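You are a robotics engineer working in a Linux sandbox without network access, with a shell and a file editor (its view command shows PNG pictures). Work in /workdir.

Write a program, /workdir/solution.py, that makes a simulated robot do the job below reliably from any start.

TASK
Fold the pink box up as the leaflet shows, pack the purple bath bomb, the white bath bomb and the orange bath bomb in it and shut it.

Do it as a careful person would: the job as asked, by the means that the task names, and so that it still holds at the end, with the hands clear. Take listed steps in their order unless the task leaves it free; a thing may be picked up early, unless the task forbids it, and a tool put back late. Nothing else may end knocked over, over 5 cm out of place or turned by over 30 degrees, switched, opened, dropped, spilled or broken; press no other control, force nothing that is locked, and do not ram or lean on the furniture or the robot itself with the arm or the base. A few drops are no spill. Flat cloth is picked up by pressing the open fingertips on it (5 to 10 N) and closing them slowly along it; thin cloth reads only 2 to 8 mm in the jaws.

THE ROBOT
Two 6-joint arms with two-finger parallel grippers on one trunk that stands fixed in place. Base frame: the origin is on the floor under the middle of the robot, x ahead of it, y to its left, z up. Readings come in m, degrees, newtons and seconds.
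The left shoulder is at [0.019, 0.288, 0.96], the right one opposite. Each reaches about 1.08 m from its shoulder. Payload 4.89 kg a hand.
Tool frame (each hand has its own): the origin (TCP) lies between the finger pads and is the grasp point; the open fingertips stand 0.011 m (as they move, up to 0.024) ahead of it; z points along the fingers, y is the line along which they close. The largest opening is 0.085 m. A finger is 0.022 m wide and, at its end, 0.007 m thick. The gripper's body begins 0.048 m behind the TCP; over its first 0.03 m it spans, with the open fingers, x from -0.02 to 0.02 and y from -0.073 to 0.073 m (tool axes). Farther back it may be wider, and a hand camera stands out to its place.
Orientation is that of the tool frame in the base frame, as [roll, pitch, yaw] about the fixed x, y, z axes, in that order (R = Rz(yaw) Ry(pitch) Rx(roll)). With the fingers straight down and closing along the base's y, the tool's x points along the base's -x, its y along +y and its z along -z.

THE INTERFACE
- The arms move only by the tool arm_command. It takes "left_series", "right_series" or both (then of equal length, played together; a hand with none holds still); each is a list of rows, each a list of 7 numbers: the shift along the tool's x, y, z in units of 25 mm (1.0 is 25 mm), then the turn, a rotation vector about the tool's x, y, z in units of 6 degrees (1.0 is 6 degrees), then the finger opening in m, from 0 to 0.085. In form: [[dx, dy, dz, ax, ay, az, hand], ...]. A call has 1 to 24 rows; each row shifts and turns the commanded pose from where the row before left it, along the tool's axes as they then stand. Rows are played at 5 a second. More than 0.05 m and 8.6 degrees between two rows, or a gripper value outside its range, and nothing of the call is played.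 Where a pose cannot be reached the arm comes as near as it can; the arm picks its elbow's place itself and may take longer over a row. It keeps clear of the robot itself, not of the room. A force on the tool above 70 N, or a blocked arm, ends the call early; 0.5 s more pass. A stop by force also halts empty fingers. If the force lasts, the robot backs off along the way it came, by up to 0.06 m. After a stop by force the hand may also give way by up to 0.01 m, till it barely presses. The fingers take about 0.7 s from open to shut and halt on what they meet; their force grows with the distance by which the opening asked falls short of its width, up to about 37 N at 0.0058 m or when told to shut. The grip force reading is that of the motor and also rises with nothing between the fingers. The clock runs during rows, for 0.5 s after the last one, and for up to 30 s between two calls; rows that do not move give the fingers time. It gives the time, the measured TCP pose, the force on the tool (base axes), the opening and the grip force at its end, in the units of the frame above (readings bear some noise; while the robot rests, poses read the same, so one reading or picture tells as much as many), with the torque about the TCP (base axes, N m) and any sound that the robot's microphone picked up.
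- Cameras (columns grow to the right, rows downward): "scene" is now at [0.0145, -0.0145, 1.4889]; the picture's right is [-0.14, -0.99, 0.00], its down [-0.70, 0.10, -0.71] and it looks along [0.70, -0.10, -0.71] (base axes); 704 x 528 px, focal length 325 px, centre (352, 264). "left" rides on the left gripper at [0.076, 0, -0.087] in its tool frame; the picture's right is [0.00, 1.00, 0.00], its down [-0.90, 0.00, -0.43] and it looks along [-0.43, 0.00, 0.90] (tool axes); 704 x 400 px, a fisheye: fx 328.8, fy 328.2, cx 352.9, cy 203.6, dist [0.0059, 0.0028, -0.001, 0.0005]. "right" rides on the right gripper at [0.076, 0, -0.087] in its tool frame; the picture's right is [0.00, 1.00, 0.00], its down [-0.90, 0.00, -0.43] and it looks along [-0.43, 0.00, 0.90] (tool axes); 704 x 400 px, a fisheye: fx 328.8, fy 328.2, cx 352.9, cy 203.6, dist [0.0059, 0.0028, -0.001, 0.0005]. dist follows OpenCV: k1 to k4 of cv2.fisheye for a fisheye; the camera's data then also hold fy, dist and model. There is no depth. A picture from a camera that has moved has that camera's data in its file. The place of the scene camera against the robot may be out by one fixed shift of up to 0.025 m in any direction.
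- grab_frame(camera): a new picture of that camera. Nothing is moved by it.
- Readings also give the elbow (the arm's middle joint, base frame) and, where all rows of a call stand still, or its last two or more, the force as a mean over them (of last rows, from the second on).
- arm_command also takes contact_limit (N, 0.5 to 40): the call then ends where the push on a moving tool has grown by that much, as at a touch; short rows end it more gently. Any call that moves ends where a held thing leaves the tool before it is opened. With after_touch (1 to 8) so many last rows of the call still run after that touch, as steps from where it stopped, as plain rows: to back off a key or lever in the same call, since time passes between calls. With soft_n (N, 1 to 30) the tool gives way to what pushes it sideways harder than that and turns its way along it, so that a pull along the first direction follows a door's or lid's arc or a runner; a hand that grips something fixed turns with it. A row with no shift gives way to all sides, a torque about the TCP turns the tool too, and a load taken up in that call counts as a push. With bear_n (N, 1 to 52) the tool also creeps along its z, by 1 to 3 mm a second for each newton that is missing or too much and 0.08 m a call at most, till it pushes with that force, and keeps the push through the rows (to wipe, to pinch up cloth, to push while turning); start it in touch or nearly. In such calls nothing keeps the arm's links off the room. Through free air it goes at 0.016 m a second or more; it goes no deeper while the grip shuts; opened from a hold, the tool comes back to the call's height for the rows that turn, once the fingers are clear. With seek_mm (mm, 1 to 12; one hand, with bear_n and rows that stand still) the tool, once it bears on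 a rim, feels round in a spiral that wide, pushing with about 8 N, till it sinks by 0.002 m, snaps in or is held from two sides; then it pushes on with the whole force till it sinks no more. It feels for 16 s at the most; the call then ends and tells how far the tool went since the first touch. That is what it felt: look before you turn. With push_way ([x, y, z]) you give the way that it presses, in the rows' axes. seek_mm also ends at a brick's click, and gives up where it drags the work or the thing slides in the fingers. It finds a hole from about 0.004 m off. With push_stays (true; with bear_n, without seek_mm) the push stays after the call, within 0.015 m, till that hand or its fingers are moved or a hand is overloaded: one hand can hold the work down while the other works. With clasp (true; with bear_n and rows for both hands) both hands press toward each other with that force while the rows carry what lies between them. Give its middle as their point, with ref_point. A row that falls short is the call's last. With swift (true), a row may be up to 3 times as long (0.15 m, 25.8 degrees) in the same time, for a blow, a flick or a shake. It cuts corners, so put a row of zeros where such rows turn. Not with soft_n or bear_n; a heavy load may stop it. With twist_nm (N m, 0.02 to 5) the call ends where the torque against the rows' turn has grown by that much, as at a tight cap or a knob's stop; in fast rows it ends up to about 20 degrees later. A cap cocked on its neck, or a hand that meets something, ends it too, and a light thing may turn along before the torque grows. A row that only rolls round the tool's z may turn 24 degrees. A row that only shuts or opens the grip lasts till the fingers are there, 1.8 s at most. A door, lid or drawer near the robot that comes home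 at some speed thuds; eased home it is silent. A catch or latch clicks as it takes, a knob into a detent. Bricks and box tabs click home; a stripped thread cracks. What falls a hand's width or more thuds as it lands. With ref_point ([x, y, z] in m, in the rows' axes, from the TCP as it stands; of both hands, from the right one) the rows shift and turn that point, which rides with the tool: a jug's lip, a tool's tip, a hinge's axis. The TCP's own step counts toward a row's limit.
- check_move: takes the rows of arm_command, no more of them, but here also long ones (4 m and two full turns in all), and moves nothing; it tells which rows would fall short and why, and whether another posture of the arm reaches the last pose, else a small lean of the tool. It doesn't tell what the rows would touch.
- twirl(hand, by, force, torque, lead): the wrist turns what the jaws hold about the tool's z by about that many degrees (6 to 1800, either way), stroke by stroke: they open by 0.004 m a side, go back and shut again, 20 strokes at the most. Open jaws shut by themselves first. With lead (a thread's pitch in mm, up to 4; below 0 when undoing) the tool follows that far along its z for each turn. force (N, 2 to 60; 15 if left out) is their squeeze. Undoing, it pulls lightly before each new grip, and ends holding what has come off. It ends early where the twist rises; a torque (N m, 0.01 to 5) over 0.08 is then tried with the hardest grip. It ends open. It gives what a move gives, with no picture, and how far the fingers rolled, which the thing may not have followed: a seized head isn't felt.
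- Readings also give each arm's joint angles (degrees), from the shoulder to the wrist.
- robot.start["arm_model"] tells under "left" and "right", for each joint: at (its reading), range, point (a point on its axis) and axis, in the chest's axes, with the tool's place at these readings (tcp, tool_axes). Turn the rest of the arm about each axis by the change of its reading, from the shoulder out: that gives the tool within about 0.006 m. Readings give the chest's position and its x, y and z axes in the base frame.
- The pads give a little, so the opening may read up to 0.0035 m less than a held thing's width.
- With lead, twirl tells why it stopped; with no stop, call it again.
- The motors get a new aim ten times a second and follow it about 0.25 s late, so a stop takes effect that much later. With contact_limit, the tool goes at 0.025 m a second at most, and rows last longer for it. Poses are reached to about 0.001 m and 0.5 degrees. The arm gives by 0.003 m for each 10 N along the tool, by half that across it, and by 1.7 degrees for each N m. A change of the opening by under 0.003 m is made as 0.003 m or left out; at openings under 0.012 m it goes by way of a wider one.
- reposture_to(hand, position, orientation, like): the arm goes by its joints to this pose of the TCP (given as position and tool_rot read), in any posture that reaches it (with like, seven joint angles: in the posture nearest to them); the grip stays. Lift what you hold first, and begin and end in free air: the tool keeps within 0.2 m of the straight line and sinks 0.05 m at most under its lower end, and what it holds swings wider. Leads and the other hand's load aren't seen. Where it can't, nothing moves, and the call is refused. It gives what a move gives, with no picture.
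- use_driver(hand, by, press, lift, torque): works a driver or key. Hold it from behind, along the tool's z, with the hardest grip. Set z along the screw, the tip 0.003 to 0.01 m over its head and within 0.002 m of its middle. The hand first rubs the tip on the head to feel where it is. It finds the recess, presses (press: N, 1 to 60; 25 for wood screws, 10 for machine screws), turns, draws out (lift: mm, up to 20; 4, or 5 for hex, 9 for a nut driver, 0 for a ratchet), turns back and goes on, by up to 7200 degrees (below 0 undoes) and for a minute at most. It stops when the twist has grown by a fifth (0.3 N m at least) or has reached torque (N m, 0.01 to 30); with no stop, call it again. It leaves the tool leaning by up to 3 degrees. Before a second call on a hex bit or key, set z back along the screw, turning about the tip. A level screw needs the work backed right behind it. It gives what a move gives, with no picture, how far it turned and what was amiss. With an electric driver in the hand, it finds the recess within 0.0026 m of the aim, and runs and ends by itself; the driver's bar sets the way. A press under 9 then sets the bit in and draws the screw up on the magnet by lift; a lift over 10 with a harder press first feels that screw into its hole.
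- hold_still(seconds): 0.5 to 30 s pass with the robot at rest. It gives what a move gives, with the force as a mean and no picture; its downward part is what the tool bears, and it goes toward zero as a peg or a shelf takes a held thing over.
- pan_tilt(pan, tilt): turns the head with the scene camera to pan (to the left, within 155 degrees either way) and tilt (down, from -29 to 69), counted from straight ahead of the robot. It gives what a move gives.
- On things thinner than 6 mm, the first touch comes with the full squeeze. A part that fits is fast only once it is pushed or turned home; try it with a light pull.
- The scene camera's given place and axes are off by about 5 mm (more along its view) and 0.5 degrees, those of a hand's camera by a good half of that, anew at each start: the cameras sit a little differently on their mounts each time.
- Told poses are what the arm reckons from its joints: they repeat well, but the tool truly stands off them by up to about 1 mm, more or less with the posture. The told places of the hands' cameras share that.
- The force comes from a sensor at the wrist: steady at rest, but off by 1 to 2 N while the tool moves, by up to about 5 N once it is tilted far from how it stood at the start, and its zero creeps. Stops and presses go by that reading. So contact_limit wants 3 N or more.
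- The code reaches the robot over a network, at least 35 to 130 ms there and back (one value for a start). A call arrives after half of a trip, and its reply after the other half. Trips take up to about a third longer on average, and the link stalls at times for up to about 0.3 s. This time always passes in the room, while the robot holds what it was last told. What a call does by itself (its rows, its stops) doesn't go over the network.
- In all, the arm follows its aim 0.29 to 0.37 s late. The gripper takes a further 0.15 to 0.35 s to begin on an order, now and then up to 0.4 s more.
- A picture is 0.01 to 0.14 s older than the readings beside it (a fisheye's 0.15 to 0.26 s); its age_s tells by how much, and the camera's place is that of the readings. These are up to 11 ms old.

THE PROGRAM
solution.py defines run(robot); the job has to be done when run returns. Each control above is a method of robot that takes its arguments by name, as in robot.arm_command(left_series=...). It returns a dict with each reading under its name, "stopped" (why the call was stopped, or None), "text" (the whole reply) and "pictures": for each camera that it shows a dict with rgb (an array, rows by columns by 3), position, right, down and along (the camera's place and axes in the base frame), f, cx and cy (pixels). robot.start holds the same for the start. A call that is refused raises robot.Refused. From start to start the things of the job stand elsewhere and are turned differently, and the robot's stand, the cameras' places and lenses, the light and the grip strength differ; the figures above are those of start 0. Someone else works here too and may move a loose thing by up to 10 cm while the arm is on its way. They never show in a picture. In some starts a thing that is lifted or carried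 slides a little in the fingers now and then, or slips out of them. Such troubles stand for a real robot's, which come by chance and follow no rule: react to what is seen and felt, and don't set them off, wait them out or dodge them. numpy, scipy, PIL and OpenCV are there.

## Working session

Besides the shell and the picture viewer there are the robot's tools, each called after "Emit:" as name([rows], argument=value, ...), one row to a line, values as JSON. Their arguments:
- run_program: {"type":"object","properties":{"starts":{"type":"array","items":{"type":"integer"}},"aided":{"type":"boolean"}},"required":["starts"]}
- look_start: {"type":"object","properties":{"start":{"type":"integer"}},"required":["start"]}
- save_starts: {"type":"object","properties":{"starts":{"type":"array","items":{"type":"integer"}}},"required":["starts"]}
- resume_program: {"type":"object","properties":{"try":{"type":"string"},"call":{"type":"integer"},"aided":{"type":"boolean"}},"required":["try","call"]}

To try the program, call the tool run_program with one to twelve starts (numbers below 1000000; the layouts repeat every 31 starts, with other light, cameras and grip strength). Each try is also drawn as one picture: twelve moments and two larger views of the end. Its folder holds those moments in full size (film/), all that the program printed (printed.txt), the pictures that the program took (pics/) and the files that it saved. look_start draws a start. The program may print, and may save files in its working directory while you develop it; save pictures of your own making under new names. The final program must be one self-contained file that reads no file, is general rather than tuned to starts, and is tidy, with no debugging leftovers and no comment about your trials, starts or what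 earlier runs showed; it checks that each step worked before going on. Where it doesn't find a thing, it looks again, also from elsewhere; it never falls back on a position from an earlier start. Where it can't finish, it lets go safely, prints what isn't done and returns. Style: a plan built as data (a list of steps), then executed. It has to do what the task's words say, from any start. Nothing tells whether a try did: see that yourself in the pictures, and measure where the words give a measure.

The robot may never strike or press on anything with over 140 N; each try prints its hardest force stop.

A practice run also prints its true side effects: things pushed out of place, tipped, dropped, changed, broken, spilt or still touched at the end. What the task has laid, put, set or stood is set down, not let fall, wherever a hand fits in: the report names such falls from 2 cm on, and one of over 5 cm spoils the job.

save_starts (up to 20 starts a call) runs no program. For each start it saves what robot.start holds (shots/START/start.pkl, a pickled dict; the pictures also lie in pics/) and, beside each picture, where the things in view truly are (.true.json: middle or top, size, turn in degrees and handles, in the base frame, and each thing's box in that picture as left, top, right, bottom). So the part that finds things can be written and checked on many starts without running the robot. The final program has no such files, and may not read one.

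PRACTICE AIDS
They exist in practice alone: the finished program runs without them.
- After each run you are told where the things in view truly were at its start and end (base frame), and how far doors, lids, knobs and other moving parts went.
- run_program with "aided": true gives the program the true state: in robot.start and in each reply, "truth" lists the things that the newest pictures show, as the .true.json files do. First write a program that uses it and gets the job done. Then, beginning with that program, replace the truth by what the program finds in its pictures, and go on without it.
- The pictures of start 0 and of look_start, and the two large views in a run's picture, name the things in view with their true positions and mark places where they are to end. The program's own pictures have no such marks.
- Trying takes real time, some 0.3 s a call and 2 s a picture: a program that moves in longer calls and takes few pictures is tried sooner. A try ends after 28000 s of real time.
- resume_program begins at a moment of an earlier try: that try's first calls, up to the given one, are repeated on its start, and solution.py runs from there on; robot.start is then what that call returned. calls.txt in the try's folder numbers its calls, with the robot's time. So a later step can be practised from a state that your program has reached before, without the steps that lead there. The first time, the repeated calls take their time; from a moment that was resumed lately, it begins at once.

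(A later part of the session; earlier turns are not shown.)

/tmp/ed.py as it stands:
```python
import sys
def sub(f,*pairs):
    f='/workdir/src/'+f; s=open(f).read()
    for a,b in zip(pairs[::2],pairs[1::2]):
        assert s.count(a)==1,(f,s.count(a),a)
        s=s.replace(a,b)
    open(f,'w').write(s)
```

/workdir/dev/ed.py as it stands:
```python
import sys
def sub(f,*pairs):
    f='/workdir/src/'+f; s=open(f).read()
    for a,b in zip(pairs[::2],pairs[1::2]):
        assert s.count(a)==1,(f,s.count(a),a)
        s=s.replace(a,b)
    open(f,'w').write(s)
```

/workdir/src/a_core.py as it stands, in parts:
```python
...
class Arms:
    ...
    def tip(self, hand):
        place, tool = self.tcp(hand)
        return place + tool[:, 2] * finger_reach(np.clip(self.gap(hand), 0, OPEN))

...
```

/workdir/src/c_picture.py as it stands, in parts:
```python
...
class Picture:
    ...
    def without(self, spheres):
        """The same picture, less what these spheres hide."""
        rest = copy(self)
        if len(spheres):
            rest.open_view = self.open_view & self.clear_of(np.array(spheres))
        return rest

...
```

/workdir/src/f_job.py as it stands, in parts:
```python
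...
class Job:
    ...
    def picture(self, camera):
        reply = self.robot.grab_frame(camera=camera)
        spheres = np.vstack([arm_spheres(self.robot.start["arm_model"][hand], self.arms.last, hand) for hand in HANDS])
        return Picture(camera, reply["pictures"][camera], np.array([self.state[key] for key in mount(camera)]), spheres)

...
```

```bash
cd /workdir; cat src/c_picture.py
```

```text
# ------------------------------------------------------------------------------------ pictures

def arm_spheres(model, reading, hand):
    """Rows of (x, y, z, radius) that together cover an arm and its fingers."""
    turn, shift, joints = np.eye(3), np.array(reading["chest position"], float), []
    for at, now, axis, point in zip(model["at"], reading[hand + "_joint angles"], model["axis"], model["point"]):
        joints.append(shift + turn @ point)
        step = rot(axis, now - at)
        shift, turn = shift + turn @ (point - step @ point), turn @ step
    along = unit(shift + turn @ model["tcp"] - joints[6])
    links = [(joints[1], joints[3] + joints[1] - joints[0], 0.075), (joints[3], joints[4], 0.06),
             (joints[4], joints[5], 0.062), (joints[5], joints[6] - along * 0.1, 0.055),
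             (joints[6] - along * 0.11, joints[6] + along * 0.02, 0.052)]
    tool = Rotation.from_euler("xyz", reading[hand + "_tool_rot"], degrees=True).as_matrix()
    gap = np.clip(reading[hand + "_finger_gap"], 0, OPEN)
    parts = [((0.04, 0, -0.1), (0.085, 0, -0.095), 0.025), ((0, -0.055, -0.06), (0, 0.055, -0.06), 0.022)]
    for side in (-1, 1):
        pad = np.array([0, side * (gap / 2 + 0.003), finger_reach(gap) - 0.002])
        knuckle = pad + (0, side * 0.012, -0.047)
        parts += [(pad, pad - Z * 0.04, 0.013), (knuckle, (0, side * 0.05, -0.06), 0.02)]
    links += [(*(reading[hand + "_position"] + np.array([a, b]) @ tool.T), radius) for a, b, radius in parts]
    return np.array([(*(a + share * (b - a)), radius) for a, b, radius in links for share in np.linspace(0, 1, 12)])


def disk(size):
    return cv2.getStructuringElement(cv2.MORPH_ELLIPSE, (size, size))


def opened(mask, size):
    return cv2.morphologyEx(mask.astype(np.uint8), cv2.MORPH_OPEN, disk(size)) > 0


def grown(mask, size):
    return cv2.dilate(mask.astype(np.uint8), disk(size)) > 0


def largest(mask):
    labels, count = ndimage.label(mask)
    return labels == 1 + np.argmax(np.bincount(labels.ravel())[1:]) if count else mask


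class Picture:
    """One frame of a camera. `offset` is how it differs from its told data: a shift, a turn and a zoom."""

    def __init__(self, camera, data, offset, spheres):
        self.camera, self.data, self.offset = camera, data, offset
        self.size = data["rgb"].shape[1::-1]
        self.middle = np.array([data["cx"], data["cy"]]) - 0.5
        self.focal = np.array([data["f"], data.get("fy", data["f"])])
        self.tilts = np.linspace(0, np.radians(110 if "dist" in data else 75), 800)
        self.radii = np.tan(self.tilts)
        if "dist" in data:
            self.radii = self.tilts * np.polyval([*data["dist"][::-1], 1], self.tilts ** 2)
        self.open_view = self.clear_of(spheres)
        self.read_colours()

    def pose(self, offset=None):
        offset = self.offset if offset is None else offset
        axes = np.column_stack([self.data[key] for key in ("right", "down", "along")])
        return self.data["position"] + axes @ offset[:3], axes @ rot(offset[3:6], 1)

    def project(self, points, offset=None):
        offset = self.offset if offset is None else offset
        place, axes = self.pose(offset)
        seen = (points - place) @ axes
        aside = np.hypot(seen[..., 0], seen[..., 1]) + 1e-9
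        radius = np.interp(np.arctan2(aside, seen[..., 2]), self.tilts, self.radii)
        return self.middle + self.focal * (1 + offset[6]) * seen[..., :2] * (radius / aside)[..., None]

    def rays(self, pixels):
        flat = (pixels - self.middle) / self.focal / (1 + self.offset[6])
        radius = np.linalg.norm(flat, axis=-1, keepdims=True) + 1e-9
        tilt = np.interp(radius, self.radii, self.tilts)
        return np.concatenate([flat / radius * np.sin(tilt), np.cos(tilt)], -1) @ self.pose()[1].T

    def on_level(self, pixels, height):
        """Where the rays of these pixels meet the level plane at this height."""
        place, rays = self.pose()[0], self.rays(pixels)
        return place + rays * ((height - place[2]) / np.minimum(rays[..., 2:], -0.05))

    def sample(self, image, points):
        """The image's values where a grid of points shows in it; 0 outside it."""
        pixels = self.project(points).astype(np.float32)
        return cv2.remap(image.astype(np.float32), pixels[..., 0], pixels[..., 1], cv2.INTER_LINEAR)

    def clear_of(self, spheres):
        """The pixels that none of these spheres hides."""
        width, height = self.size
        rays = self.rays(np.mgrid[:height:4, :width:4][::-1].transpose(1, 2, 0) + 1.5)
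        to_sphere = spheres[:, :3] - self.pose()[0]
        graze = np.sqrt(np.maximum((to_sphere ** 2).sum(1) - spheres[:, 3] ** 2, 0))
        hidden = (rays @ to_sphere.T > np.where(graze > 0.04, graze, np.inf)).any(-1)
        hidden |= rays @ self.pose()[1][:, 2] < cosd(61)   # the rim of a fisheye's picture
        return cv2.resize(hidden.astype(np.uint8), self.size, interpolation=cv2.INTER_NEAREST) == 0

    def without(self, spheres):
        """The same picture, less what these spheres hide."""
        rest = copy(self)
        if len(spheres):
            rest.open_view = self.open_view & self.clear_of(np.array(spheres))
        return rest

    def read_colours(self):
        """Balances the picture on the grey of the table and tells how pink each pixel is, from 0 to 1."""
        rgb = cv2.GaussianBlur(self.data["rgb"].astype(np.float32), (0, 0), 0.6) + 3
        red, blue = (np.log(rgb[..., k] / rgb[..., 1]) for k in (0, 2))
        lit = (rgb.max(-1) > 45) & (rgb.max(-1) < 245) & self.open_view
        bins = np.arange(-0.8, 0.81, 0.02)
        counts = ndimage.gaussian_filter(np.histogram2d(red[lit], blue[lit], [bins, bins])[0], 1.5)
        hues = bins[:-1] + 0.01
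        likely = np.exp(-(hues[:, None] ** 2 + hues ** 2) / 0.06)
        with_card = np.roll(counts, (-19, -2), (0, 1)) + 0.01 * counts.max()
        grey_red, grey_blue = hues[list(np.unravel_index(np.argmax(counts * with_card * likely), counts.shape))]
        table = lit & (np.hypot(red - grey_red, blue - grey_blue) < 0.07)
        card = largest(opened(lit & (np.hypot(red - grey_red - 0.38, blue - grey_blue) < 0.12), 5))
        beside = table & grown(card, 41)
        table = beside if beside.sum() > 1000 else table
        self.rgb = rgb / (np.median(rgb[table], 0) if table.any() else 120)
        self.red, self.blue = (np.log(self.rgb[..., k] / self.rgb[..., 1]) for k in (0, 2))
        self.light = self.rgb.mean(-1)
        excess = self.rgb[..., 0] - self.rgb[..., 1:].max(-1)
        card = opened((self.red > 0.2) & (np.abs(self.blue) < 0.45 * self.red) & (excess > 0.07), 3)
        full = cv2.dilate(cv2.GaussianBlur(excess, (0, 0), 0.8) * card, disk(7))
        self.pink = np.clip((excess / np.maximum(full, 0.05) - 0.15) / 0.7, 0, 1) * (full > 0)
        black = opened((self.light < 0.36) & (excess < 0.07) & (self.blue < 0.3), 5)
        self.open_view &= ~grown(black & grown(~self.open_view, 21), 7)   # what the spheres miss of the grippers


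# ----------------------------------------------------------------------------- seeing the box

def rim(panel):
    """A panel's outline in short pieces, and which of these are cut edges."""
    corners = panel.outline.copy()
    corners[[0, -1]] -= panel.out[:2] * 0.001 * bool(panel.parent)
    pieces = [np.linspace(a, b, 1 + int(np.linalg.norm(b - a) / 0.012), endpoint=False)
              for a, b in zip(corners, np.roll(corners, -1, 0))]
    points = np.vstack(pieces)
    middles = (points + np.roll(points, -1, 0)) / 2
    cut = np.ones(len(points), bool)
    for other in PANELS.values():
        if other.parent and (other is panel or PANELS[other.parent] is panel):
            ends = other.outline[[0, -1]]
            cut &= ~((middles > ends.min(0) - 0.0012) & (middles < ends.max(0) + 0.0012)).all(1)
    return np.column_stack([points, 0 * points[:, 0]]), cut


RIMS = {name: rim(panel) for name, panel in PANELS.items()}
SLOTS = np.array([[(sx * x, y, CARD) for x, y in ((0.027, -0.0775), (0.063, -0.0775), (0.063, -0.082), (0.027, -0.082))]
                  for sx in (-1, 1)])


def cut_edges(poses, eye):
    """The pieces of cut edge that can be seen from `eye`, as quadrangles."""
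    quads, owners = [], []
    for name, (axes, origin) in poses.items():
        points, cut = RIMS[name]
        start, end = points[cut], np.roll(points, -1, 0)[cut]
        outward = np.cross(end - start, Z) * np.sign(np.cross(points, np.roll(points, -1, 0))[:, 2].sum())
        facing = (outward * ((eye - origin) @ axes - start)).sum(1) > 0
        quad = np.stack([start, end, end + Z * CARD, start + Z * CARD], 1)[facing] @ axes.T + origin
        quads.append(quad[quad[:, :, 2].mean(1) > 0.006])
        owners += [name] * len(quads[-1])
    quads, owners = np.concatenate(quads), np.array(owners, str)
    shown = np.ones(len(quads), bool)
    for name, (axes, origin) in poses.items():
        start, end = (quads.mean(1) - origin) @ axes - Z * CARD / 2, (eye - origin) @ axes - Z * CARD / 2
        share = start[:, 2:] / (start[:, 2:] - end[2])
        through = (start + share * (end - start))[:, :2]
        outline = PANELS[name].outline
        inside = ((through > outline.min(0)) & (through < outline.max(0))).all(1)
        shown &= ~(inside & (share[:, 0] > 0) & (share[:, 0] < 1) & (owners != name))
    return quads[shown]


def frame_of(state):
    return Frame(*(state[key] for key in PLACE))


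PLACE = ("x", "y", "z", "yaw")


def mount(camera):
    """The keys of a camera's offset in a state."""
    return [(camera, index) for index in range(7)]


def draw_box(picture, state, level):
    """The pinkness that the picture should show in this state, `level` times smaller."""
    box, poses = frame_of(state), panel_poses(state)
    offset = np.array([state[key] for key in mount(picture.camera)])
    eye = box.local(picture.pose(offset)[0])
    size = np.array(picture.size) // level
    canvas = np.zeros(2 * size[::-1], np.uint8)

    def paint(polygons, value):
        pixels = (picture.project(box.point(polygons), offset) + 0.5) * 2 / level - 0.5
        cv2.fillPoly(canvas, np.round(pixels * 16).astype(np.int32), value, shift=4)

    for name, (axes, origin) in poses.items():
        face = Z * CARD * (((eye - origin) @ axes)[2] > CARD / 2)
        paint(((RIMS[name][0] + face) @ axes.T + origin)[None], 255)
    if level <= 2:
        edges = cut_edges(poses, eye)
        if state["front wall"] < 10 and state["near side"] < 10:
            edges = np.concatenate([edges, SLOTS])
        if len(edges):
            paint(edges, 0)
    return cv2.resize(canvas, tuple(size), interpolation=cv2.INTER_AREA).astype(np.float32) / 255


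def shrunk(image, level):
    return cv2.resize(image.astype(np.float32), None, fx=1 / level, fy=1 / level, interpolation=cv2.INTER_AREA)


def mismatch(picture, state, level):
    """What is drawn less what is seen, where the view is open."""
    difference = draw_box(picture, state, level) - shrunk(picture.pink, level)
    return cv2.GaussianBlur(difference * shrunk(picture.open_view, level), (0, 0), 1.0)


def misfit(picture, state):
    """The share of the drawn box that the picture plainly contradicts; 1 if little of it is in view."""
    drawn = (draw_box(picture, state, 2) > 0.5) & (shrunk(picture.open_view, 2) > 0.5)
    wrong = opened(np.abs(mismatch(picture, state, 2)) > 0.55, 3) & grown(drawn, 15)
    return wrong.sum() / drawn.sum() if drawn.sum() > 300 else 1.0


def probe(key, picture, state):
    """The change of this key of the state that moves the drawing by about a pixel."""
    angle = 1 / picture.focal[0]
    length = angle * np.linalg.norm(picture.pose()[0] - frame_of(state).origin)
    if key in PANELS or key == "yaw":
        return np.degrees(length / (0.05 if key in PANELS else 0.2))
    return length if key in PLACE or key[1] < 3 else np.degrees(angle) if key[1] < 6 else 2 * angle


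def fit(pictures, state, spreads, levels, prior=None):
    """The state that best explains the pictures. `spreads` names what may change, and about how far."""
    state, keys, spread = dict(state), list(spreads), np.array(list(spreads.values()))
    prior = np.array([(prior or state)[key] for key in keys])
    for level in levels:
        normal = np.diag(spread ** -2.0)
        pull = normal @ (prior - [state[key] for key in keys])
        for picture in pictures:
            error = mismatch(picture, state, level)
            slopes = np.zeros((len(keys) + 1, *error.shape), np.float32)
            for index, key in enumerate(keys):
                if isinstance(key, str) or key[0] == picture.camera:
                    step = 0.7 * level * probe(key, picture, state)
                    ahead, behind = (mismatch(picture, {**state, key: state[key] + s}, level) for s in (step, -step))
                    slopes[index] = (ahead - behind) / (2 * step)
            drawn = cv2.GaussianBlur(draw_box(picture, state, level), (0, 0), 1.0)
            slopes[-1] = np.hypot(*np.gradient(drawn)) * shrunk(picture.open_view, level)
            trust = 0.5 / (1 + cv2.blur(error ** 2, (5, 5)) / (0.03 * level)) ** 2
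            used = np.abs(slopes).max(0) > 0
            rows = slopes[:, used].astype(float)
            both, push = rows * trust[used] @ rows.T, -rows * trust[used] @ error[used]
            thickness = both[:-1, -1] / (both[-1, -1] + 1.0)   # edges may look a little fat or thin
            normal += both[:-1, :-1] - np.outer(thickness, both[-1, :-1])
            pull += push[:-1] - thickness * push[-1]
        for key, change in zip(keys, np.linalg.solve(normal, pull)):
            state[key] += change
    return state


def best_shape(picture, state, shapes):
    """The state with the one of these sets of panel angles that explains the picture best."""
    return min(({**state, **shape} for shape in shapes), key=lambda guess: (mismatch(picture, guess, 2) ** 2).sum())


def swing(name, most):
    """The shapes in which one panel stands anywhere up to this angle."""
    return [{name: float(angle)} for angle in range(0, most, 3)]


def find_blank(picture, state):
    """The state of a flat blank that the picture shows whole, from the size and the axis of its pink patch."""
    patch = largest(~opened(~opened(picture.pink > 0.5, 3), 3))
    if patch.sum() < 1000:
        return None
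    outline = max(cv2.findContours(patch.astype(np.uint8), cv2.RETR_EXTERNAL, cv2.CHAIN_APPROX_NONE)[0], key=len)
    eye = picture.pose()[0]
    seen = cv2.moments((picture.on_level(outline[:, 0].astype(float), eye[2] - 1) - eye)[:, :2].astype(np.float32))
    drop = np.sqrt(sum(cv2.contourArea(panel.outline.astype(np.float32)) for panel in PANELS.values()) / seen["m00"])
    middle = eye + drop * np.array([seen["m10"] / seen["m00"], seen["m01"] / seen["m00"], -1])
    axis = np.degrees(np.arctan2(2 * seen["mu11"], seen["mu20"] - seen["mu02"])) / 2
    found = []
    for toward_lid in (axis, axis + 180):
        guess = dict(zip(PLACE, (*middle - 0.066 * heading(toward_lid), wrap(toward_lid - 90))))
        found.append(fit([picture], {**state, **guess}, dict(x=0.1, y=0.1, z=0.1, yaw=20), (4, 4, 2, 2, 2, 1, 1)))
    best = min(found, key=lambda guess: misfit(picture, guess))
    return best if misfit(picture, best) < 0.04 else None


# ---------------------------------------------------------------------- seeing the bath bombs

BOMB_HEIGHT, WHITE_RADIUS = 0.0215, 0.0245
Bomb = namedtuple("Bomb", "middle outline whole")


def level_grid(middle, span, cell):
    steps = np.arange(-span, span, cell)
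    return middle + steps[:, None, None] * X + steps[None, :, None] * Y


def coloured(picture, colour):
    if colour == "purple":
        return (picture.blue > 0.17) & (picture.red > 0.04) & (picture.blue > picture.red) & (picture.light > 0.13)
    return (picture.blue < -0.25) & (picture.red > 0.2) & (picture.light > 0.13)


def see_bomb(picture, colour, near, span, allowed=None):
    """The bath bomb that stands within `span` of the point `near`, on that point's level; None if none shows."""
    cell = 0.001 if span < 0.2 else 0.002
    grid = level_grid(near, span, cell)
    top = grid + Z * BOMB_HEIGHT
    known = picture.sample(picture.open_view, top) > 0.99
    allowed = known if allowed is None else known & allowed(grid)
    if colour == "white":
        upper, lower = (np.log(picture.sample(picture.rgb.min(-1), level) + 0.1) for level in (top, grid))
        pale = np.where(known, cv2.GaussianBlur((upper + np.minimum(upper, lower)) / 2, (0, 0), 0.0015 / cell), np.nan)
        rises = []
        for angle in range(0, 360, 15):
            inner, outer = (np.roll(pale, -np.round(heading(angle)[:2] * radius / cell).astype(int), (0, 1))
                            for radius in (WHITE_RADIUS - 0.004, WHITE_RADIUS + 0.005))
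            rises.append(np.nan_to_num(np.clip(inner - outer, -0.1, 0.25)))
        tinted = np.hypot(*(cv2.blur(picture.sample(hue, top), (int(0.03 / cell),) * 2)
                            for hue in (picture.red - 0.04, picture.blue + 0.05))) > 0.14
        score = np.sort(rises, 0)[2:18].mean(0) * (allowed & ~tinted)
        if score.max() < 0.06:
            return None
        patch = np.linalg.norm(grid - grid.reshape(-1, 3)[np.argmax(score)], axis=-1) < WHITE_RADIUS
    else:
        shows = coloured(picture, colour)
        patch = ndimage.binary_fill_holes(np.minimum(picture.sample(shows, top), picture.sample(shows, grid)) > 0.5)
        patch = largest(opened(patch & allowed, 3))
        if patch.sum() * cell ** 2 < 0.0005:
            return None
    outline = max(cv2.findContours(patch.astype(np.uint8), cv2.RETR_EXTERNAL, cv2.CHAIN_APPROX_NONE)[0], key=len)
    whole = known[grown(patch, 5)].all() and not (patch[[0, -1]].any() or patch[:, [0, -1]].any())
    return Bomb(grid[patch].mean(0), grid[outline[:, 0, 1], outline[:, 0, 0]], whole)


# --------------------------------------------------------------------------- seeing the table

class Table:
    """The table's top round the blank: its front edge, its two ends and the large things that stand on it."""

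    CELL = 0.004

    def __init__(self, picture, box):
        things = largest(picture.pink > 0.3) | coloured(picture, "purple") | coloured(picture, "orange")
        shown = picture.open_view & ~grown(opened(things, 3), 7)

        def slopes(frame, inward, along):
            """The slopes of the colours across and along a grid in this frame, and where they are known."""
            grid = frame.point(np.arange(*inward, self.CELL)[:, None, None] * X
                               + np.arange(*along, self.CELL)[None, :, None] * Y)
            known = ~grown(picture.sample(shown, grid) < 0.99, 5)
            return *np.gradient(np.log(picture.sample(picture.rgb, grid) + 0.05), axis=(0, 1)), known, grid

        def front(angle):
            """How much of a straight edge there is at each step from the blank toward the robot."""
            across, _, known, _ = slopes(Frame(*box.origin, angle + 180), (0.02, 0.38), (-0.42, 0.42))
            steps = np.minimum(np.linalg.norm(across, axis=-1), 0.06) * known
            return steps.sum(1) / np.maximum(known.sum(1), 70)

        angle = max(np.arange(-80, 81, 2.0), key=lambda angle: front(angle).max())
        angle = max(angle + np.arange(-2, 2.1, 0.25), key=lambda angle: (np.diff(front(angle)) ** 2).sum())
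        depth = 0.02 + np.argmax(front(angle) > 0.55 * front(angle).max()) * self.CELL
        self.frame = Frame(*box.origin - depth * heading(angle), angle)
        self.ends = []
        for sign in (-1, 1):
            across, along, known, _ = (part[:, ::sign] for part in
                                       slopes(self.frame, (-0.024, 0.26), sorted((0.25 * sign, 0.95 * sign))))
            steps = np.linalg.norm(cv2.blur(along, (1, 5)), axis=-1)
            line = (np.minimum(steps - cv2.erode(steps, np.ones((1, 7))), 0.04) / 0.04 * known)[10:].mean(0)
            edge = np.minimum(np.linalg.norm(cv2.blur(across, (3, 1))[:8], axis=-1) / 0.07, 1).mean(0) * known[:8].all(0)
            stops = np.convolve(edge, np.repeat([-1, 0, 1], [20, 3, 20]) / 20, "same")
            score = (line + stops)[20:-20]
            self.ends.append(sign * (0.25 + self.CELL * (20 + np.argmax(score > 0.7 * score.max()))))
        across, along, known, grid = slopes(self.frame, (0.0, 0.7), (-0.9, 0.9))
        busy = (np.hypot(across, along).max(-1) > 0.07) & known & (self.inside(grid) > 0.02)
        labels, _ = ndimage.label(opened(~opened(~busy, 7), 3))
        large = (labels > 0) & (np.bincount(labels.ravel())[labels] * self.CELL ** 2 > 0.008)
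        large[-1] = True
        self.room_map = ndimage.distance_transform_edt(~large) * self.CELL

    def inside(self, points):
        """How far these points lie inside the edges."""
        local = self.frame.local(points)
        return np.minimum(local[..., 0], np.minimum(local[..., 1] - self.ends[0], self.ends[1] - local[..., 1]))

    def room(self, points):
        """How far these points lie from the large things."""
        cells = np.round((self.frame.local(points)[..., :2] + (0, 0.9)) / self.CELL).astype(int)
        cells = np.clip(cells, 0, np.array(self.room_map.shape) - 1)
        return self.room_map[cells[..., 0], cells[..., 1]]

    def holds(self, points):
        """Whether a loose thing could stand at these points."""
        return (self.inside(points) > 0) & (self.room(points) > 0.01)
```

Emit:
resume_program(try="047_start5", call=207, aided=true)

```text
start 5: the program ran to its end; ended at 555 s after 10 calls; force stops 0; side effects: kb peach is still touched; picture: runs/048_start5/film.png
truly, at the start (base frame, m): pink box middle [0.76, 0.071, 0.741], turned 31.0 degrees; purple bath bomb middle [0.703, -0.198, 0.75], turned -72.0 degrees; pink box inside top [0.759, 0.073, 0.743], turned 31.0 degrees; white bath bomb middle [0.825, -0.185, 0.751], turned 148.0 degrees; orange bath bomb middle [1.004, -0.127, 0.75], turned -159.0 degrees; pink box left lid wing middle [0.562, 0.211, 0.741], turned to 0.0 degrees (shut 90.0, open 0.0); pink box left back ear middle [0.611, 0.111, 0.741], turned to 0.0 degrees (shut 90.0, open 0.0); pink box lid middle [0.646, 0.258, 0.741], turned to -0.0 degrees (shut 90.0, open 0.0); pink box lid flap middle [0.593, 0.346, 0.741], turned to 0.0 degrees (shut 90.0, open 0.0);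 pink box back wall middle [0.702, 0.167, 0.741], turned to -0.0 degrees (shut 90.0, open 0.0); pink box left side middle [0.669, 0.015, 0.741], turned to 0.0 degrees (shut 90.0, open 0.0); pink box right lid wing middle [0.727, 0.312, 0.741], turned to 0.0 degrees (shut 90.0, open 0.0); pink box left front ear middle [0.727, -0.081, 0.741], turned to -0.0 degrees (shut 90.0, open 0.0); pink box right back ear middle [0.793, 0.222, 0.741], turned to 0.0 degrees (shut 90.0, open 0.0); pink box right side middle [0.852, 0.127, 0.741], turned to -0.0 degrees (shut 90.0, open 0.0)
truly, at the end (base frame, m): pink box middle [0.696, 0.094, 0.742], turned 3.0 degrees; purple bath bomb middle [0.745, 0.077, 0.818], turned -118.0 degrees; pink box inside top [0.696, 0.096, 0.743], turned 3.0 degrees; white bath bomb middle [0.825, -0.185, 0.751], turned 148.0 degrees; orange bath bomb middle [1.004, -0.127, 0.75], turned -159.0 degrees; pink box right side middle [0.778, 0.099, 0.767], turned to 89.2 degrees (shut 90.0, open 0.0); pink box wall top middle [0.701, 0.011, 0.793], turned to 79.7 degrees (shut 90.0, open 0.0); pink box inner wall middle [0.701, 0.015, 0.769], turned to 99.4 degrees (shut 90.0, open 0.0); pink box front wall middle [0.701, 0.008, 0.767], turned to 89.5 degrees (shut 90.0, open 0.0); pink box right back ear middle [0.744, 0.182, 0.767], turned to 87.1 degrees (shut 90.0, open 0.0); pink box left front ear middle [0.649, 0.008, 0.767], turned to 89.6 degrees (shut 90.0, open 0.0); pink box left side middle [0.614, 0.089, 0.767], turned to 89.5 degrees (shut 90.0, open 0.0); pink box left back ear middle [0.638, 0.176, 0.767], turned to 87.2 degrees (shut 90.0, open 0.0); pink box back wall middle [0.689, 0.206, 0.742], turned to -0.1 degrees (shut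 90.0, open 0.0); pink box right lid wing middle [0.759, 0.321, 0.761], turned to 91.2 degrees (shut 90.0, open 0.0); pink box lid middle [0.683, 0.313, 0.741], turned to 0.1 degrees (shut 90.0, open 0.0)
truly, parts that move: pink box left lid wing turns from 90 (shut) to 0 (open) degrees: 0 at the start, 0 to 95.4 on the way, 46.7 at the end; pink box left back ear turns from 90 (shut) to 0 (open) degrees: 0 at the start, 0 to 87.4 on the way, 87.2 at the end; pink box lid turns from 90 (shut) to 0 (open) degrees: -0 at the start, -0.2 to 0.2 on the way, 0.1 at the end; pink box lid flap turns from 90 (shut) to 0 (open) degrees: 0 at the start, 0 to 163.6 on the way, 97.8 at the end; pink box back wall turns from 90 (shut) to 0 (open) degrees: -0 at the start, -0.2 to 0.2 on the way, -0.1 at the end; pink box left side turns from 90 (shut) to 0 (open) degrees: 0 at the start, 0 to 89.7 on the way, 89.5 at the end; pink box right lid wing turns from 90 (shut) to 0 (open) degrees: 0 at the start, 0 to 153.2 on the way, 91.2 at the end; pink box left front ear turns from 90 (shut) to 0 (open) degrees: -0 at the start, -0 to 90 on the way, 89.6 at the end
```

```bash
cd /workdir; ./lg
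```

```text
#### /workdir/runs/048_start5
== 12 pack the purple bath bomb (call 207, real 193s)
  208 536s travel<park l[-120.5 270.9 337.3] F[-0.1 0.4 1.0] g0 ns:90 fs:89 nw:47 fw:91 flap:98 nbe:87 fbe:87 wt:80 iw:99
  209 541s travel<park r[-166.6 -446.6 336.4] F[-0.4 -0.6 0.0] g0 box[-1.2 -2.6]-0.1 
  210 544s view<find r[4.4 -289.0 112.5] F[-0.5 -0.8 0.2] g0 box[-1.5 -2.6]-0.1 nfe:90 FW:90
 * bombs p[-21 -294]e[-8 -0] w[109 -289]e[-1 -0] o[290 -241]e[-3 2]
 * pick purple az50 lean0 w50
  212 546s travel<pick r[-30.2 -292.9 36.6] F[-0.4 -0.2 0.4] g61 box[-1.5 -2.6]-0.1 
  213 548s pick<pack r[-29.9 -293.0 6.8] F[-0.2 -0.8 0.8] g61 box[-1.5 -2.6]-0.1 
  214 550s pick<pack r[-30.0 -293.1 4.4] F[-0.5 -0.6 0.7] g49 box[-1.5 -2.6]-0.1 
 * carry to [36.0 -12.0 2.8] az0
  215 552s carry<pack r[3.6 -148.5 42.2] F[-0.7 -1.4 -0.3] g49 box[-1.5 -2.5]-0.2 
  216 554s carry<pack r[35.0 -12.5 71.9] F[-0.6 -1.0 -0.4] g49 box[-1.5 -2.5]-0.2 
!! TypeError can't multiply sequence by non-int of type 'numpy.bool'
Traceback (most recent call last):
  File "solution.py", line 1722, in action
    try: getattr(Job, step.action.__name__)(job, *a)
         ~~~~~~~~~~~~~~~~~~~~~~~~~~~~~~~~~~^^^^^^^^^
  File "solution.py", line 1538, in pack
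    if not (self.see_box(picture) or self.see_box(picture, loose=True)):
            ~~~~~~~~~~~~^^^^^^^^^
  File "solution.py", line 1671, in wrapped
    t = time.process_time(); r = f(self, *a, **k); DEV['dt'] = time.process_time() - t
                                 ~^^^^^^^^^^^^^^^
  File "solution.py", line 1166, in see_box
    picture = picture.without(hidden + [(*self.arms.tip("right"), 0.045)] * self.carrying)
                                       ~~~~~~~~~~~~~~~~~~~~~~~~~~~~~~~~~~~^~~~~~~~~~~~~~~
TypeError: can't multiply sequence by non-int of type 'numpy.bool'

== end real 216s {'ns': 89.5, 'fs': 89.2, 'fw': 91.2, 'nbe': 87.2, 'nfe': 89.6, 'fbe': 87.1, 'FW': 89.5, 'wt': 79.7, 'iw': 99.4, 'BW': -0.1, 'lid': 0.1}
```

```bash
cd /workdir; python3 - <<'E'
exec(open('/workdir/dev/ed.py').read())
sub('f_job.py', '''        picture = picture.without(hidden + [(*self.arms.tip("right"), 0.045)] * self.carrying)
''', '''        picture = picture.without(hidden + ([(*self.arms.tip("right"), 0.045)] if self.carrying else []))
''')
E
./build strict resume=047_start5:207
```

```text
1744 lines 228975 bytes
```

Emit:
resume_program(try="047_start5", call=207, aided=true)

```text
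start 5: the program ran to its end; ended at 718 s after 81 calls; force stops 0; side effects: none; picture: runs/049_start5/film.png
truly, at the start (base frame, m): pink box middle [0.76, 0.071, 0.741], turned 31.0 degrees; purple bath bomb middle [0.703, -0.198, 0.75], turned -72.0 degrees; pink box inside top [0.759, 0.073, 0.743], turned 31.0 degrees; white bath bomb middle [0.825, -0.185, 0.751], turned 148.0 degrees; orange bath bomb middle [1.004, -0.127, 0.75], turned -159.0 degrees; pink box left lid wing middle [0.562, 0.211, 0.741], turned to 0.0 degrees (shut 90.0, open 0.0); pink box left back ear middle [0.611, 0.111, 0.741], turned to 0.0 degrees (shut 90.0, open 0.0); pink box lid middle [0.646, 0.258, 0.741], turned to -0.0 degrees (shut 90.0, open 0.0); pink box lid flap middle [0.593, 0.346, 0.741], turned to 0.0 degrees (shut 90.0, open 0.0); pink box back wall middle [0.702, 0.167, 0.741], turned to -0.0 degrees (shut 90.0, open 0.0); pink box left side middle [0.669, 0.015, 0.741], turned to 0.0 degrees (shut 90.0, open 0.0); pink box right lid wing middle [0.727, 0.312, 0.741], turned to 0.0 degrees (shut 90.0, open 0.0); pink box left front ear middle [0.727, -0.081, 0.741], turned to -0.0 degrees (shut 90.0, open 0.0); pink box right back ear middle [0.793, 0.222, 0.741], turned to 0.0 degrees (shut 90.0, open 0.0); pink box right side middle [0.852, 0.127, 0.741], turned to -0.0 degrees (shut 90.0, open 0.0)
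truly, at the end (base frame, m): pink box inside top [0.697, 0.095, 0.743], turned 3.0 degrees; pink box back wall middle [0.692, 0.179, 0.767], turned to 90.3 degrees (shut 90.0, open 0.0); pink box lid middle [0.697, 0.098, 0.789], turned to 92.1 degrees (shut 90.0, open 0.0); pink box left lid wing middle [0.619, 0.09, 0.769], turned to 87.9 degrees (shut 90.0, open 0.0); pink box left side middle [0.615, 0.088, 0.767], turned to 89.5 degrees (shut 90.0, open 0.0)
truly, parts that move: pink box left lid wing turns from 90 (shut) to 0 (open) degrees: 0 at the start, 0 to 103.1 on the way, 87.9 at the end; pink box left back ear turns from 90 (shut) to 0 (open) degrees: 0 at the start, 0 to 90.1 on the way, 89.8 at the end; pink box lid turns from 90 (shut) to 0 (open) degrees: -0 at the start, -0.1 to 92.1 on the way, 92.1 at the end; pink box lid flap turns from 90 (shut) to 0 (open) degrees: 0 at the start, 0 to 102.5 on the way, 97.7 at the end; pink box back wall turns from 90 (shut) to 0 (open) degrees: -0 at the start, -0.1 to 90.5 on the way, 90.3 at the end; pink box left side turns from 90 (shut) to 0 (open) degrees: 0 at the start, 0 to 89.5 on the way, 89.5 at the end; pink box right lid wing turns from 90 (shut) to 0 (open) degrees: 0 at the start, 0 to 91.2 on the way, 88 at the end; pink box left front ear turns from 90 (shut) to 0 (open) degrees: -0 at the start, -0 to 90.1 on the way, 89.6 at the end
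The box is folded, packed and shut.
```

```bash
cd /workdir; ./lg
```

```text
#### /workdir/runs/049_start5
== 12 pack the purple bath bomb (call 207, real 1s)
  208 536s travel<park l[-120.0 270.8 336.9] F[-0.1 0.3 1.3] g0 ns:90 fs:89 nw:47 fw:91 flap:98 nbe:87 fbe:87 FW:90 wt:80 iw:99
  209 541s travel<park r[-167.4 -446.5 336.8] F[-0.5 -0.5 0.6] g0 box[-1.3 -2.4]-0.2 
  210 544s view<find r[3.7 -288.9 111.9] F[-0.9 -0.9 0.3] g0 box[-1.4 -2.4]-0.4 nfe:90
 * bombs p[-21 -295]e[-8 -1] w[109 -289]e[-1 -0] o[290 -241]e[-3 2]
 * pick purple az50 lean0 w49
  212 546s travel<pick r[-29.9 -293.6 36.7] F[-0.3 -0.6 0.5] g61 box[-1.4 -2.4]-0.4 
  213 547s pick<pack r[-29.9 -293.5 6.7] F[-0.2 -0.8 0.6] g61 box[-1.4 -2.4]-0.4 
  214 550s pick<pack r[-29.9 -293.5 4.3] F[-0.6 -0.9 3.6] g49 box[-1.4 -2.4]-0.4 
 * carry to [39.0 -12.0 2.8] az0
  215 552s carry<pack r[5.5 -148.4 42.8] F[-0.6 -1.3 0.0] g49 box[-1.5 -2.3]-0.3 
  216 554s carry<pack r[38.9 -12.8 73.4] F[-0.7 -1.3 0.0] g49 box[-1.5 -2.3]-0.3 
 * see right ok mis0.008 @(0.696,0.095,0.7399,3.7) err[-0.4 0.8 -0.1]0.43 ns:89 fs:89 nw:45 fw:91 flap:100 nbe:85/87 nfe:89 fbe:85/87 ffe:89 FW:89 wt:80 iw:99 cpu0.6
  218 559s set_down<pack l[-117.1 272.9 336.8] F[-0.3 0.3 0.1] g0 r[40.8 -10.8 7.5] F[-0.7 -0.8 1.1] g49  TOUCH2r
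  219 561s set_down<pack r[40.8 -10.9 9.3] F[-0.7 -1.0 0.2] g58 
  220 562s set_down<pack r[41.0 -10.8 39.6] F[-0.5 -0.9 -0.3] g58 
  221 564s view<look r[11.6 20.5 181.2] F[-0.2 -1.0 0.0] g0 
 * see right ok mis0.005 @(0.695,0.096,0.7399,3.6) err[-1.0 1.7 -0.1]0.29 ns:89 fs:89 nw:45 fw:90/91 flap:98 nbe:87 nfe:89 fbe:86 ffe:89 FW:89 wt:80 iw:99 cpu0.6
 * bombs p[48 -18]e[-6 4] w[111 -286]e[-1 3] o[292 -240]e[-3 2]
== 13 pack the white bath bomb (call 222, real 33s)
  223 569s view<find r[134.2 -279.2 114.6] F[-0.5 -1.0 0.3] g0 box[1.0 -1.8]-0.4 
 * bombs p[45 -4]e[-10 18] w[109 -291]e[-3 -3] o[292 -240]e[-3 2]
 * pick white az0 lean0 w48
  225 571s travel<pick r[109.4 -291.6 37.0] F[-0.4 -0.6 0.2] g60 box[1.0 -1.8]-0.4 
  226 573s pick<pack r[108.8 -291.2 5.5] F[-0.6 -0.5 0.7] g60 box[1.0 -1.8]-0.4 
  227 575s pick<pack r[108.8 -291.3 3.3] F[-0.8 -0.7 0.6] g48 box[1.0 -1.8]-0.4 
 * carry to [0.0 51.0 2.8] az90
  228 579s carry<pack r[63.0 -149.4 41.4] F[-0.2 -1.1 0.2] g48 box[1.0 -1.8]-0.3 
  229 582s carry<pack r[-0.7 51.9 71.6] F[0.4 -1.3 -0.3] g48 
 * see right ok mis0.020 @(0.695,0.095,0.7399,3.6) err[-0.5 0.7 -0.1]0.27 ns:88/90 fs:88/89 nw:45 fw:90/91 flap:98 nbe:87 nfe:89 fbe:87 ffe:89 FW:89 wt:80 iw:99 cpu0.7
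  231 586s set_down<pack l[-117.7 272.7 336.7] F[-0.3 0.3 -0.4] g0 r[-0.6 52.3 6.5] F[-0.3 -0.8 1.2] g48  TOUCH2r
  232 588s set_down<pack r[-0.6 52.3 8.4] F[-0.5 -0.7 0.7] g57 
  233 589s set_down<pack r[-0.6 52.3 38.8] F[0.0 -1.1 0.1] g57 
  234 593s view<look r[10.3 20.0 181.3] F[-0.4 -1.0 -0.2] g0 
 * see right ok mis0.009 @(0.695,0.096,0.7399,3.6) err[-1.4 1.5 -0.1]0.29 ns:89 fs:89 nw:45 fw:90/91 flap:98 nbe:87 nfe:89 fbe:87 ffe:89 FW:89 wt:80 iw:99 cpu0.6
 * bombs p[48 -18]e[-6 4] w[-4 52]e[-3 -2] o[292 -240]e[-3 2]
== 14 pack the orange bath bomb (call 235, real 59s)
  236 597s view<find r[276.8 -243.8 115.1] F[0.7 0.2 0.2] g0 box[1.2 -1.7]-0.1 
 * bombs p[48 -18]e[-6 4] w[-4 52]e[-3 -2] o[292 -241]e[-3 0]
  238 599s view<find r[277.0 -244.8 114.3] F[1.0 -0.1 0.6] g0 box[1.3 -1.7]-0.2 
 * bombs p[48 -18]e[-6 4] w[-4 52]e[-3 -2] o[292 -241]e[-3 1]
 * pick orange az20 lean28 w41
  240 600s travel<pick r[296.5 -240.2 40.9] F[1.1 1.2 0.9] g52 box[1.3 -1.7]-0.2 
  241 602s pick<set_aside r[296.1 -239.2 10.3] F[1.6 0.6 0.2] g52 box[1.3 -1.7]-0.2 
  242 604s pick<set_aside r[296.8 -239.0 8.9] F[1.7 0.8 0.3] g43 box[1.3 -1.7]-0.2 
 * carry to [183.4 -271.9 0.0] az16
  243 607s carry<set_aside r[188.7 -271.1 47.0] F[1.6 0.7 -0.3] g43 box[1.4 -1.6]-0.3 
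  244 609s set_down<set_aside l[-116.7 272.0 336.7] F[-0.6 0.3 0.0] g0 r[188.8 -270.2 8.9] F[1.3 0.7 1.1] g43 box[1.4 -1.6]-0.3  TOUCH2r
  245 611s set_down<set_aside r[188.1 -270.4 10.2] F[1.3 0.6 0.5] g52 box[1.4 -1.6]-0.3 
  246 612s set_down<set_aside r[188.1 -270.5 40.0] F[1.9 0.8 0.3] g52 box[1.4 -1.6]-0.3 
  247 615s view<find r[197.6 -269.2 114.5] F[-0.0 -0.4 -0.2] g0 box[1.4 -1.6]-0.3 
 * bombs p[48 -18]e[-6 4] w[-4 52]e[-3 -2] o[184 -270]e[-3 1]
 * pick orange az20 lean0 w43
  249 616s travel<pick r[183.8 -269.8 36.1] F[-0.5 -0.5 0.4] g54 box[1.4 -1.6]-0.3 
  250 618s pick<pack r[184.1 -270.0 5.5] F[-0.4 -0.8 0.6] g54 box[1.4 -1.6]-0.3 
  251 620s pick<pack r[184.1 -270.1 3.8] F[-0.2 -0.6 0.7] g43 box[1.4 -1.6]-0.3 
 * carry to [-42.0 -15.0 2.8] az0
  252 623s carry<pack r[76.6 -149.0 40.6] F[-0.3 -1.0 -0.4] g43 box[1.4 -1.5]-0.3 
  253 626s carry<pack r[-41.5 -14.4 70.3] F[-0.2 -1.0 -0.2] g43 box[1.4 -1.5]-0.3 
 * see right ok mis0.001 @(0.695,0.096,0.7399,3.6) err[-0.4 1.9 -0.1]0.33 ns:89 fs:89 nw:46 fw:91 flap:98 nbe:86 nfe:89 fbe:87 ffe:89 FW:88/90 wt:80 iw:99 cpu0.7
  255 630s set_down<pack l[-117.4 271.7 336.7] F[-0.1 0.2 0.0] g0 r[-42.3 -14.8 6.6] F[-0.7 -0.4 1.9] g43  TOUCH2r
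  256 632s set_down<pack r[-42.3 -14.8 8.0] F[-0.7 -0.7 0.8] g52 
  257 633s set_down<pack r[-42.3 -14.9 38.1] F[-0.6 -0.7 0.2] g52 
  258 636s view<look r[10.2 19.4 181.1] F[-0.5 -0.9 -0.3] g0 
 * see right ok mis0.005 @(0.695,0.096,0.7399,3.6) err[-1.2 1.6 -0.1]0.31 ns:89 fs:89 nw:46 fw:90 flap:98 nbe:87 nfe:89 fbe:87 ffe:89 FW:90 wt:80 iw:99 cpu0.7
 * bombs p[48 -18]e[-6 4] w[-3 53]e[-3 -1] o[-41 -13]e[-2 1]
== 15 prise up the lid (call 259, real 103s)
  260 640s travel<press r[-0.2 -92.6 74.3] F[-0.6 -1.3 1.5] g0 
  261 641s press<hold r[0.9 -93.6 57.3] F[-0.6 -1.1 1.6] g0 
  262 643s press<hold r[1.2 -93.2 51.8] F[-8.0 -2.1 27.0] g0 
  263 644s press<hold r[1.2 -93.5 51.7] F[-3.0 -1.9 30.5] g0 
  264 646s view<look l[10.6 160.3 181.4] F[-0.2 0.4 0.3] g0 
 * see left ok mis0.002 @(0.696,0.095,0.7399,3.6) err[-0.0 0.4 -0.1]0.35 ns:89 fs:89 nw:45 fw:90/91 flap:98 nbe:88 nfe:89 fbe:88 ffe:89 FW:91 wt:80 iw:99 cpu0.6
  266 650s travel<travel l[-0.5 319.0 90.5] F[-0.3 0.4 -0.2] g0 
  267 651s prise<prise_open l[-0.8 320.1 4.0] F[-0.0 -0.3 0.8] g0 
  268 653s prise<prise_open l[-0.4 312.3 0.1] F[-0.2 6.8 4.6] g0 
  269 654s prise<prise_open l[-0.4 312.1 0.1] F[1.1 11.0 4.4] g0 
  270 656s prise<prise_open l[-0.2 273.9 103.3] F[-1.3 12.7 8.9] g0 flap:102 lid:39
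  271 658s prise_open<action l[-0.4 297.8 86.0] F[0.7 0.6 0.9] g0 flap:98 lid:8
  272 661s view<look l[10.0 159.7 180.3] F[0.8 0.7 1.3] g0 
 * see left ok mis0.002 @(0.696,0.094,0.7399,3.6) err[-0.2 0.4 -0.1]0.07 ns:89 fs:89 nw:45 fw:90 flap:99 nbe:88 nfe:89 fbe:88/87 ffe:89 FW:91/90 wt:80 iw:99 lid:8 cpu0.7
== 16 shut the lid (call 273, real 145s)
  274 666s travel<travel l[-48.0 324.2 40.3] F[-1.2 -0.2 1.7] g0 
  275 667s shut<action l[-47.1 291.1 8.1] F[-1.7 0.6 1.0] g0 lid:15
  276 673s shut<action l[-56.6 65.9 166.2] F[-2.0 2.6 2.3] g20 nbe:88 lid:38
  277 679s shut<action l[-62.8 36.9 158.6] F[-7.2 0.1 0.7] g40 nw:102 lid:32
  278 682s shut<action l[-58.6 -25.9 101.6] F[-5.4 0.0 2.4] g40 nw:103 nbe:90 lid:58
  279 688s shut<action l[-47.0 -28.7 93.8] F[-0.8 2.1 2.1] g0 nw:87 lid:70
  280 689s release<shut r[-3.1 -92.6 66.4] F[-0.7 -1.3 0.8] g0 
  281 691s shut<action r[-3.1 -212.2 97.1] F[-0.5 -1.3 0.9] g0 BW:90
  282 694s shut<action l[-46.8 -37.0 48.5] F[-2.2 4.2 11.1] g0 fw:88 lid:92
  283 705s wait<shut l[-46.7 -37.5 48.4] F[-0.9 2.8 10.6] g0 r[-3.1 -211.9 97.4] F[-0.4 -1.4 1.0] g0 flap:99
  284 706s shut<action l[-47.0 -36.7 63.8] F[-1.0 -0.0 0.1] g0 
  285 710s travel<park r[-164.5 -444.9 337.6] F[-0.0 -0.6 0.2] g0 flap:98
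  286 715s view<look l[11.5 30.2 181.4] F[-0.2 0.6 0.0] g0 fbe:90
 * see left ok mis0.000 @(0.697,0.092,0.7399,3.6) err[0.2 -1.2 -0.1]0.10 ns:90 fs:90 nw:86/88 fw:90/88 flap:95/98 nbe:88/90 nfe:89 fbe:88/90 ffe:89 FW:91 wt:80 iw:99 BW:89/90 lid:93 cpu0.9
  288 718s travel<park l[-120.8 276.6 336.3] F[0.2 0.2 0.7] g0 
== end real 233s {'ns': 89.5, 'nw': 87.9, 'nbe': 89.8, 'fbe': 89.8, 'BW': 90.3, 'lid': 92.1}
```

View /workdir/runs/049_start5/film.png

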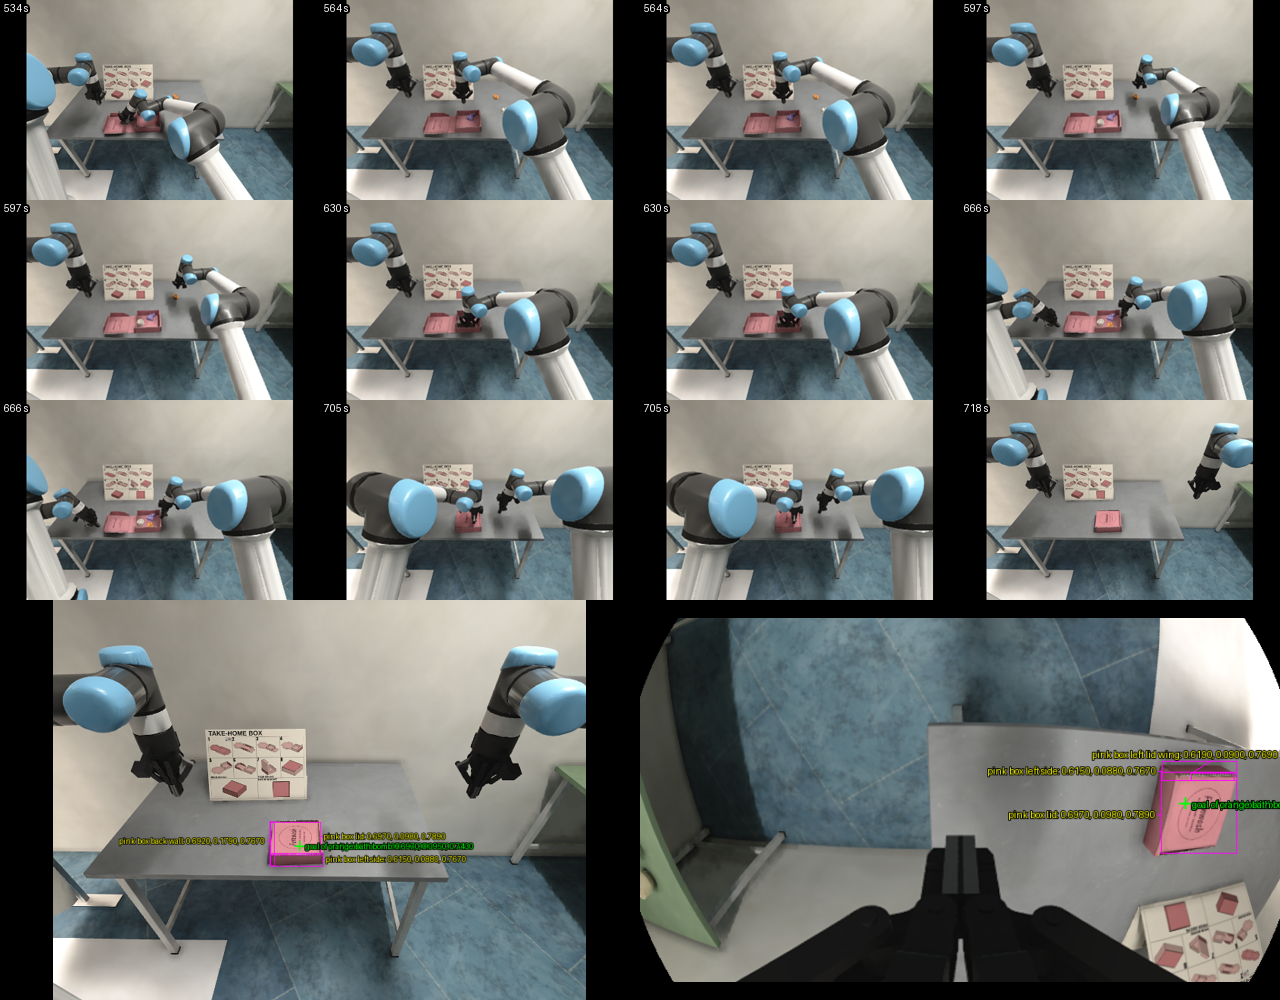

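```bash
cd /workdir; nproc; free -g; ./build; cat lg2
```

```text
2
               total        used        free      shared  buff/cache   available
Mem:               3           0           3           0           0           3
Swap:              0           0           0
1744 lines 90323 bytes
#!/bin/bash
./lg 400 | sed 's/fw:[0-9.]* //; s/iw:[0-9.]* //; s/ wt:[0-9.]*//; s/ *lfe:[0-9.]*//; s/ rbe:[0-9.]*//; s/ rs:[0-9.]*//; s/ rfe:[0-9.]*//' | cut -c1-${1:-200}
```

```bash
cd /workdir; ls v | head -80; ls runs/049_start5/film | head -20; cat dev/lib.py
```

```text
041_start2.png
041_start5.png
all0.png
all1.png
blank.png
leaf.png
leaf2.png
m.png
map0.png
map1.png
o.png
o2.png
rect.png
t0.png
t1.png
00_534s.png
01_564s.png
02_564s.png
03_597s.png
04_597s.png
05_630s.png
06_630s.png
07_666s.png
08_666s.png
09_705s.png
10_705s.png
11_718s.png
import sys,pickle,json,glob,time,os
exec(''.join(open(f).read() for f in sorted(glob.glob('/workdir/src/[a-y]_*.py'))))
from PIL import Image
np.set_printoptions(precision=4,suppress=True,linewidth=180)
def state0():
    s={n:0.0 for n in PANELS}; s.update({k:0.0 for c in ('scene','left','right') for k in mount(c)}); s.update(dict.fromkeys(PLACE,0.0)); return s
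def startpic(s,c='scene'):
    st=pickle.load(open(f'/workdir/shots/{s}/start.pkl','rb'))
    sp=np.vstack([arm_spheres(st['arm_model'][h],st,h) for h in HANDS])
    t=json.load(open(glob.glob(f'/workdir/shots/{s}/pics/*scene.true.json')[0])); t=t['things'] if isinstance(t,dict) else t
    return Picture(c,st['pictures'][c],np.zeros(7),sp),{k['name']:k for k in t}
def load(run):
    return pickle.load(open(glob.glob(f'/workdir/runs/{run}*')[0]+'/dev.pkl','rb'))
def mkpic(D,i,state=None):
    p=D['pics'][i]; st=state or p['state']
    data=dict(p['data'],rgb=cv2.imdecode(p['png'],1))
    sp=np.vstack([arm_spheres(D['model'][h],p['last'],h) for h in HANDS])
    return Picture(p['cam'],data,np.array([st[k] for k in mount(p['cam'])]),sp)
def overlay(p,state):
    im=p.data['rgb'].copy(); d=draw_box(p,state,1)>0.5
    e=d&~cv2.erode(d.astype(np.uint8),np.ones((3,3))).astype(bool); im[e]=(0,255,0); im[~p.open_view]//=2
    m=mismatch(p,state,1); v=np.dstack([np.clip(m,0,1)*255,p.pink*90,np.clip(-m,0,1)*255]).astype(np.uint8)
    return np.hstack([im,v])
def show(ims,name='v/o.png',cols=1,scale=1.0):
    h=max(i.shape[0] for i in ims); w=max(i.shape[1] for i in ims)
    ims=[np.pad(i,((0,h-i.shape[0]),(0,w-i.shape[1]),(0,0))) for i in ims]
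    while len(ims)%cols: ims.append(0*ims[0])
    m=np.vstack([np.hstack(ims[k:k+cols]) for k in range(0,len(ims),cols)])
    Image.fromarray(cv2.resize(m,None,fx=scale,fy=scale,interpolation=cv2.INTER_AREA)).save('/workdir/'+name)
```

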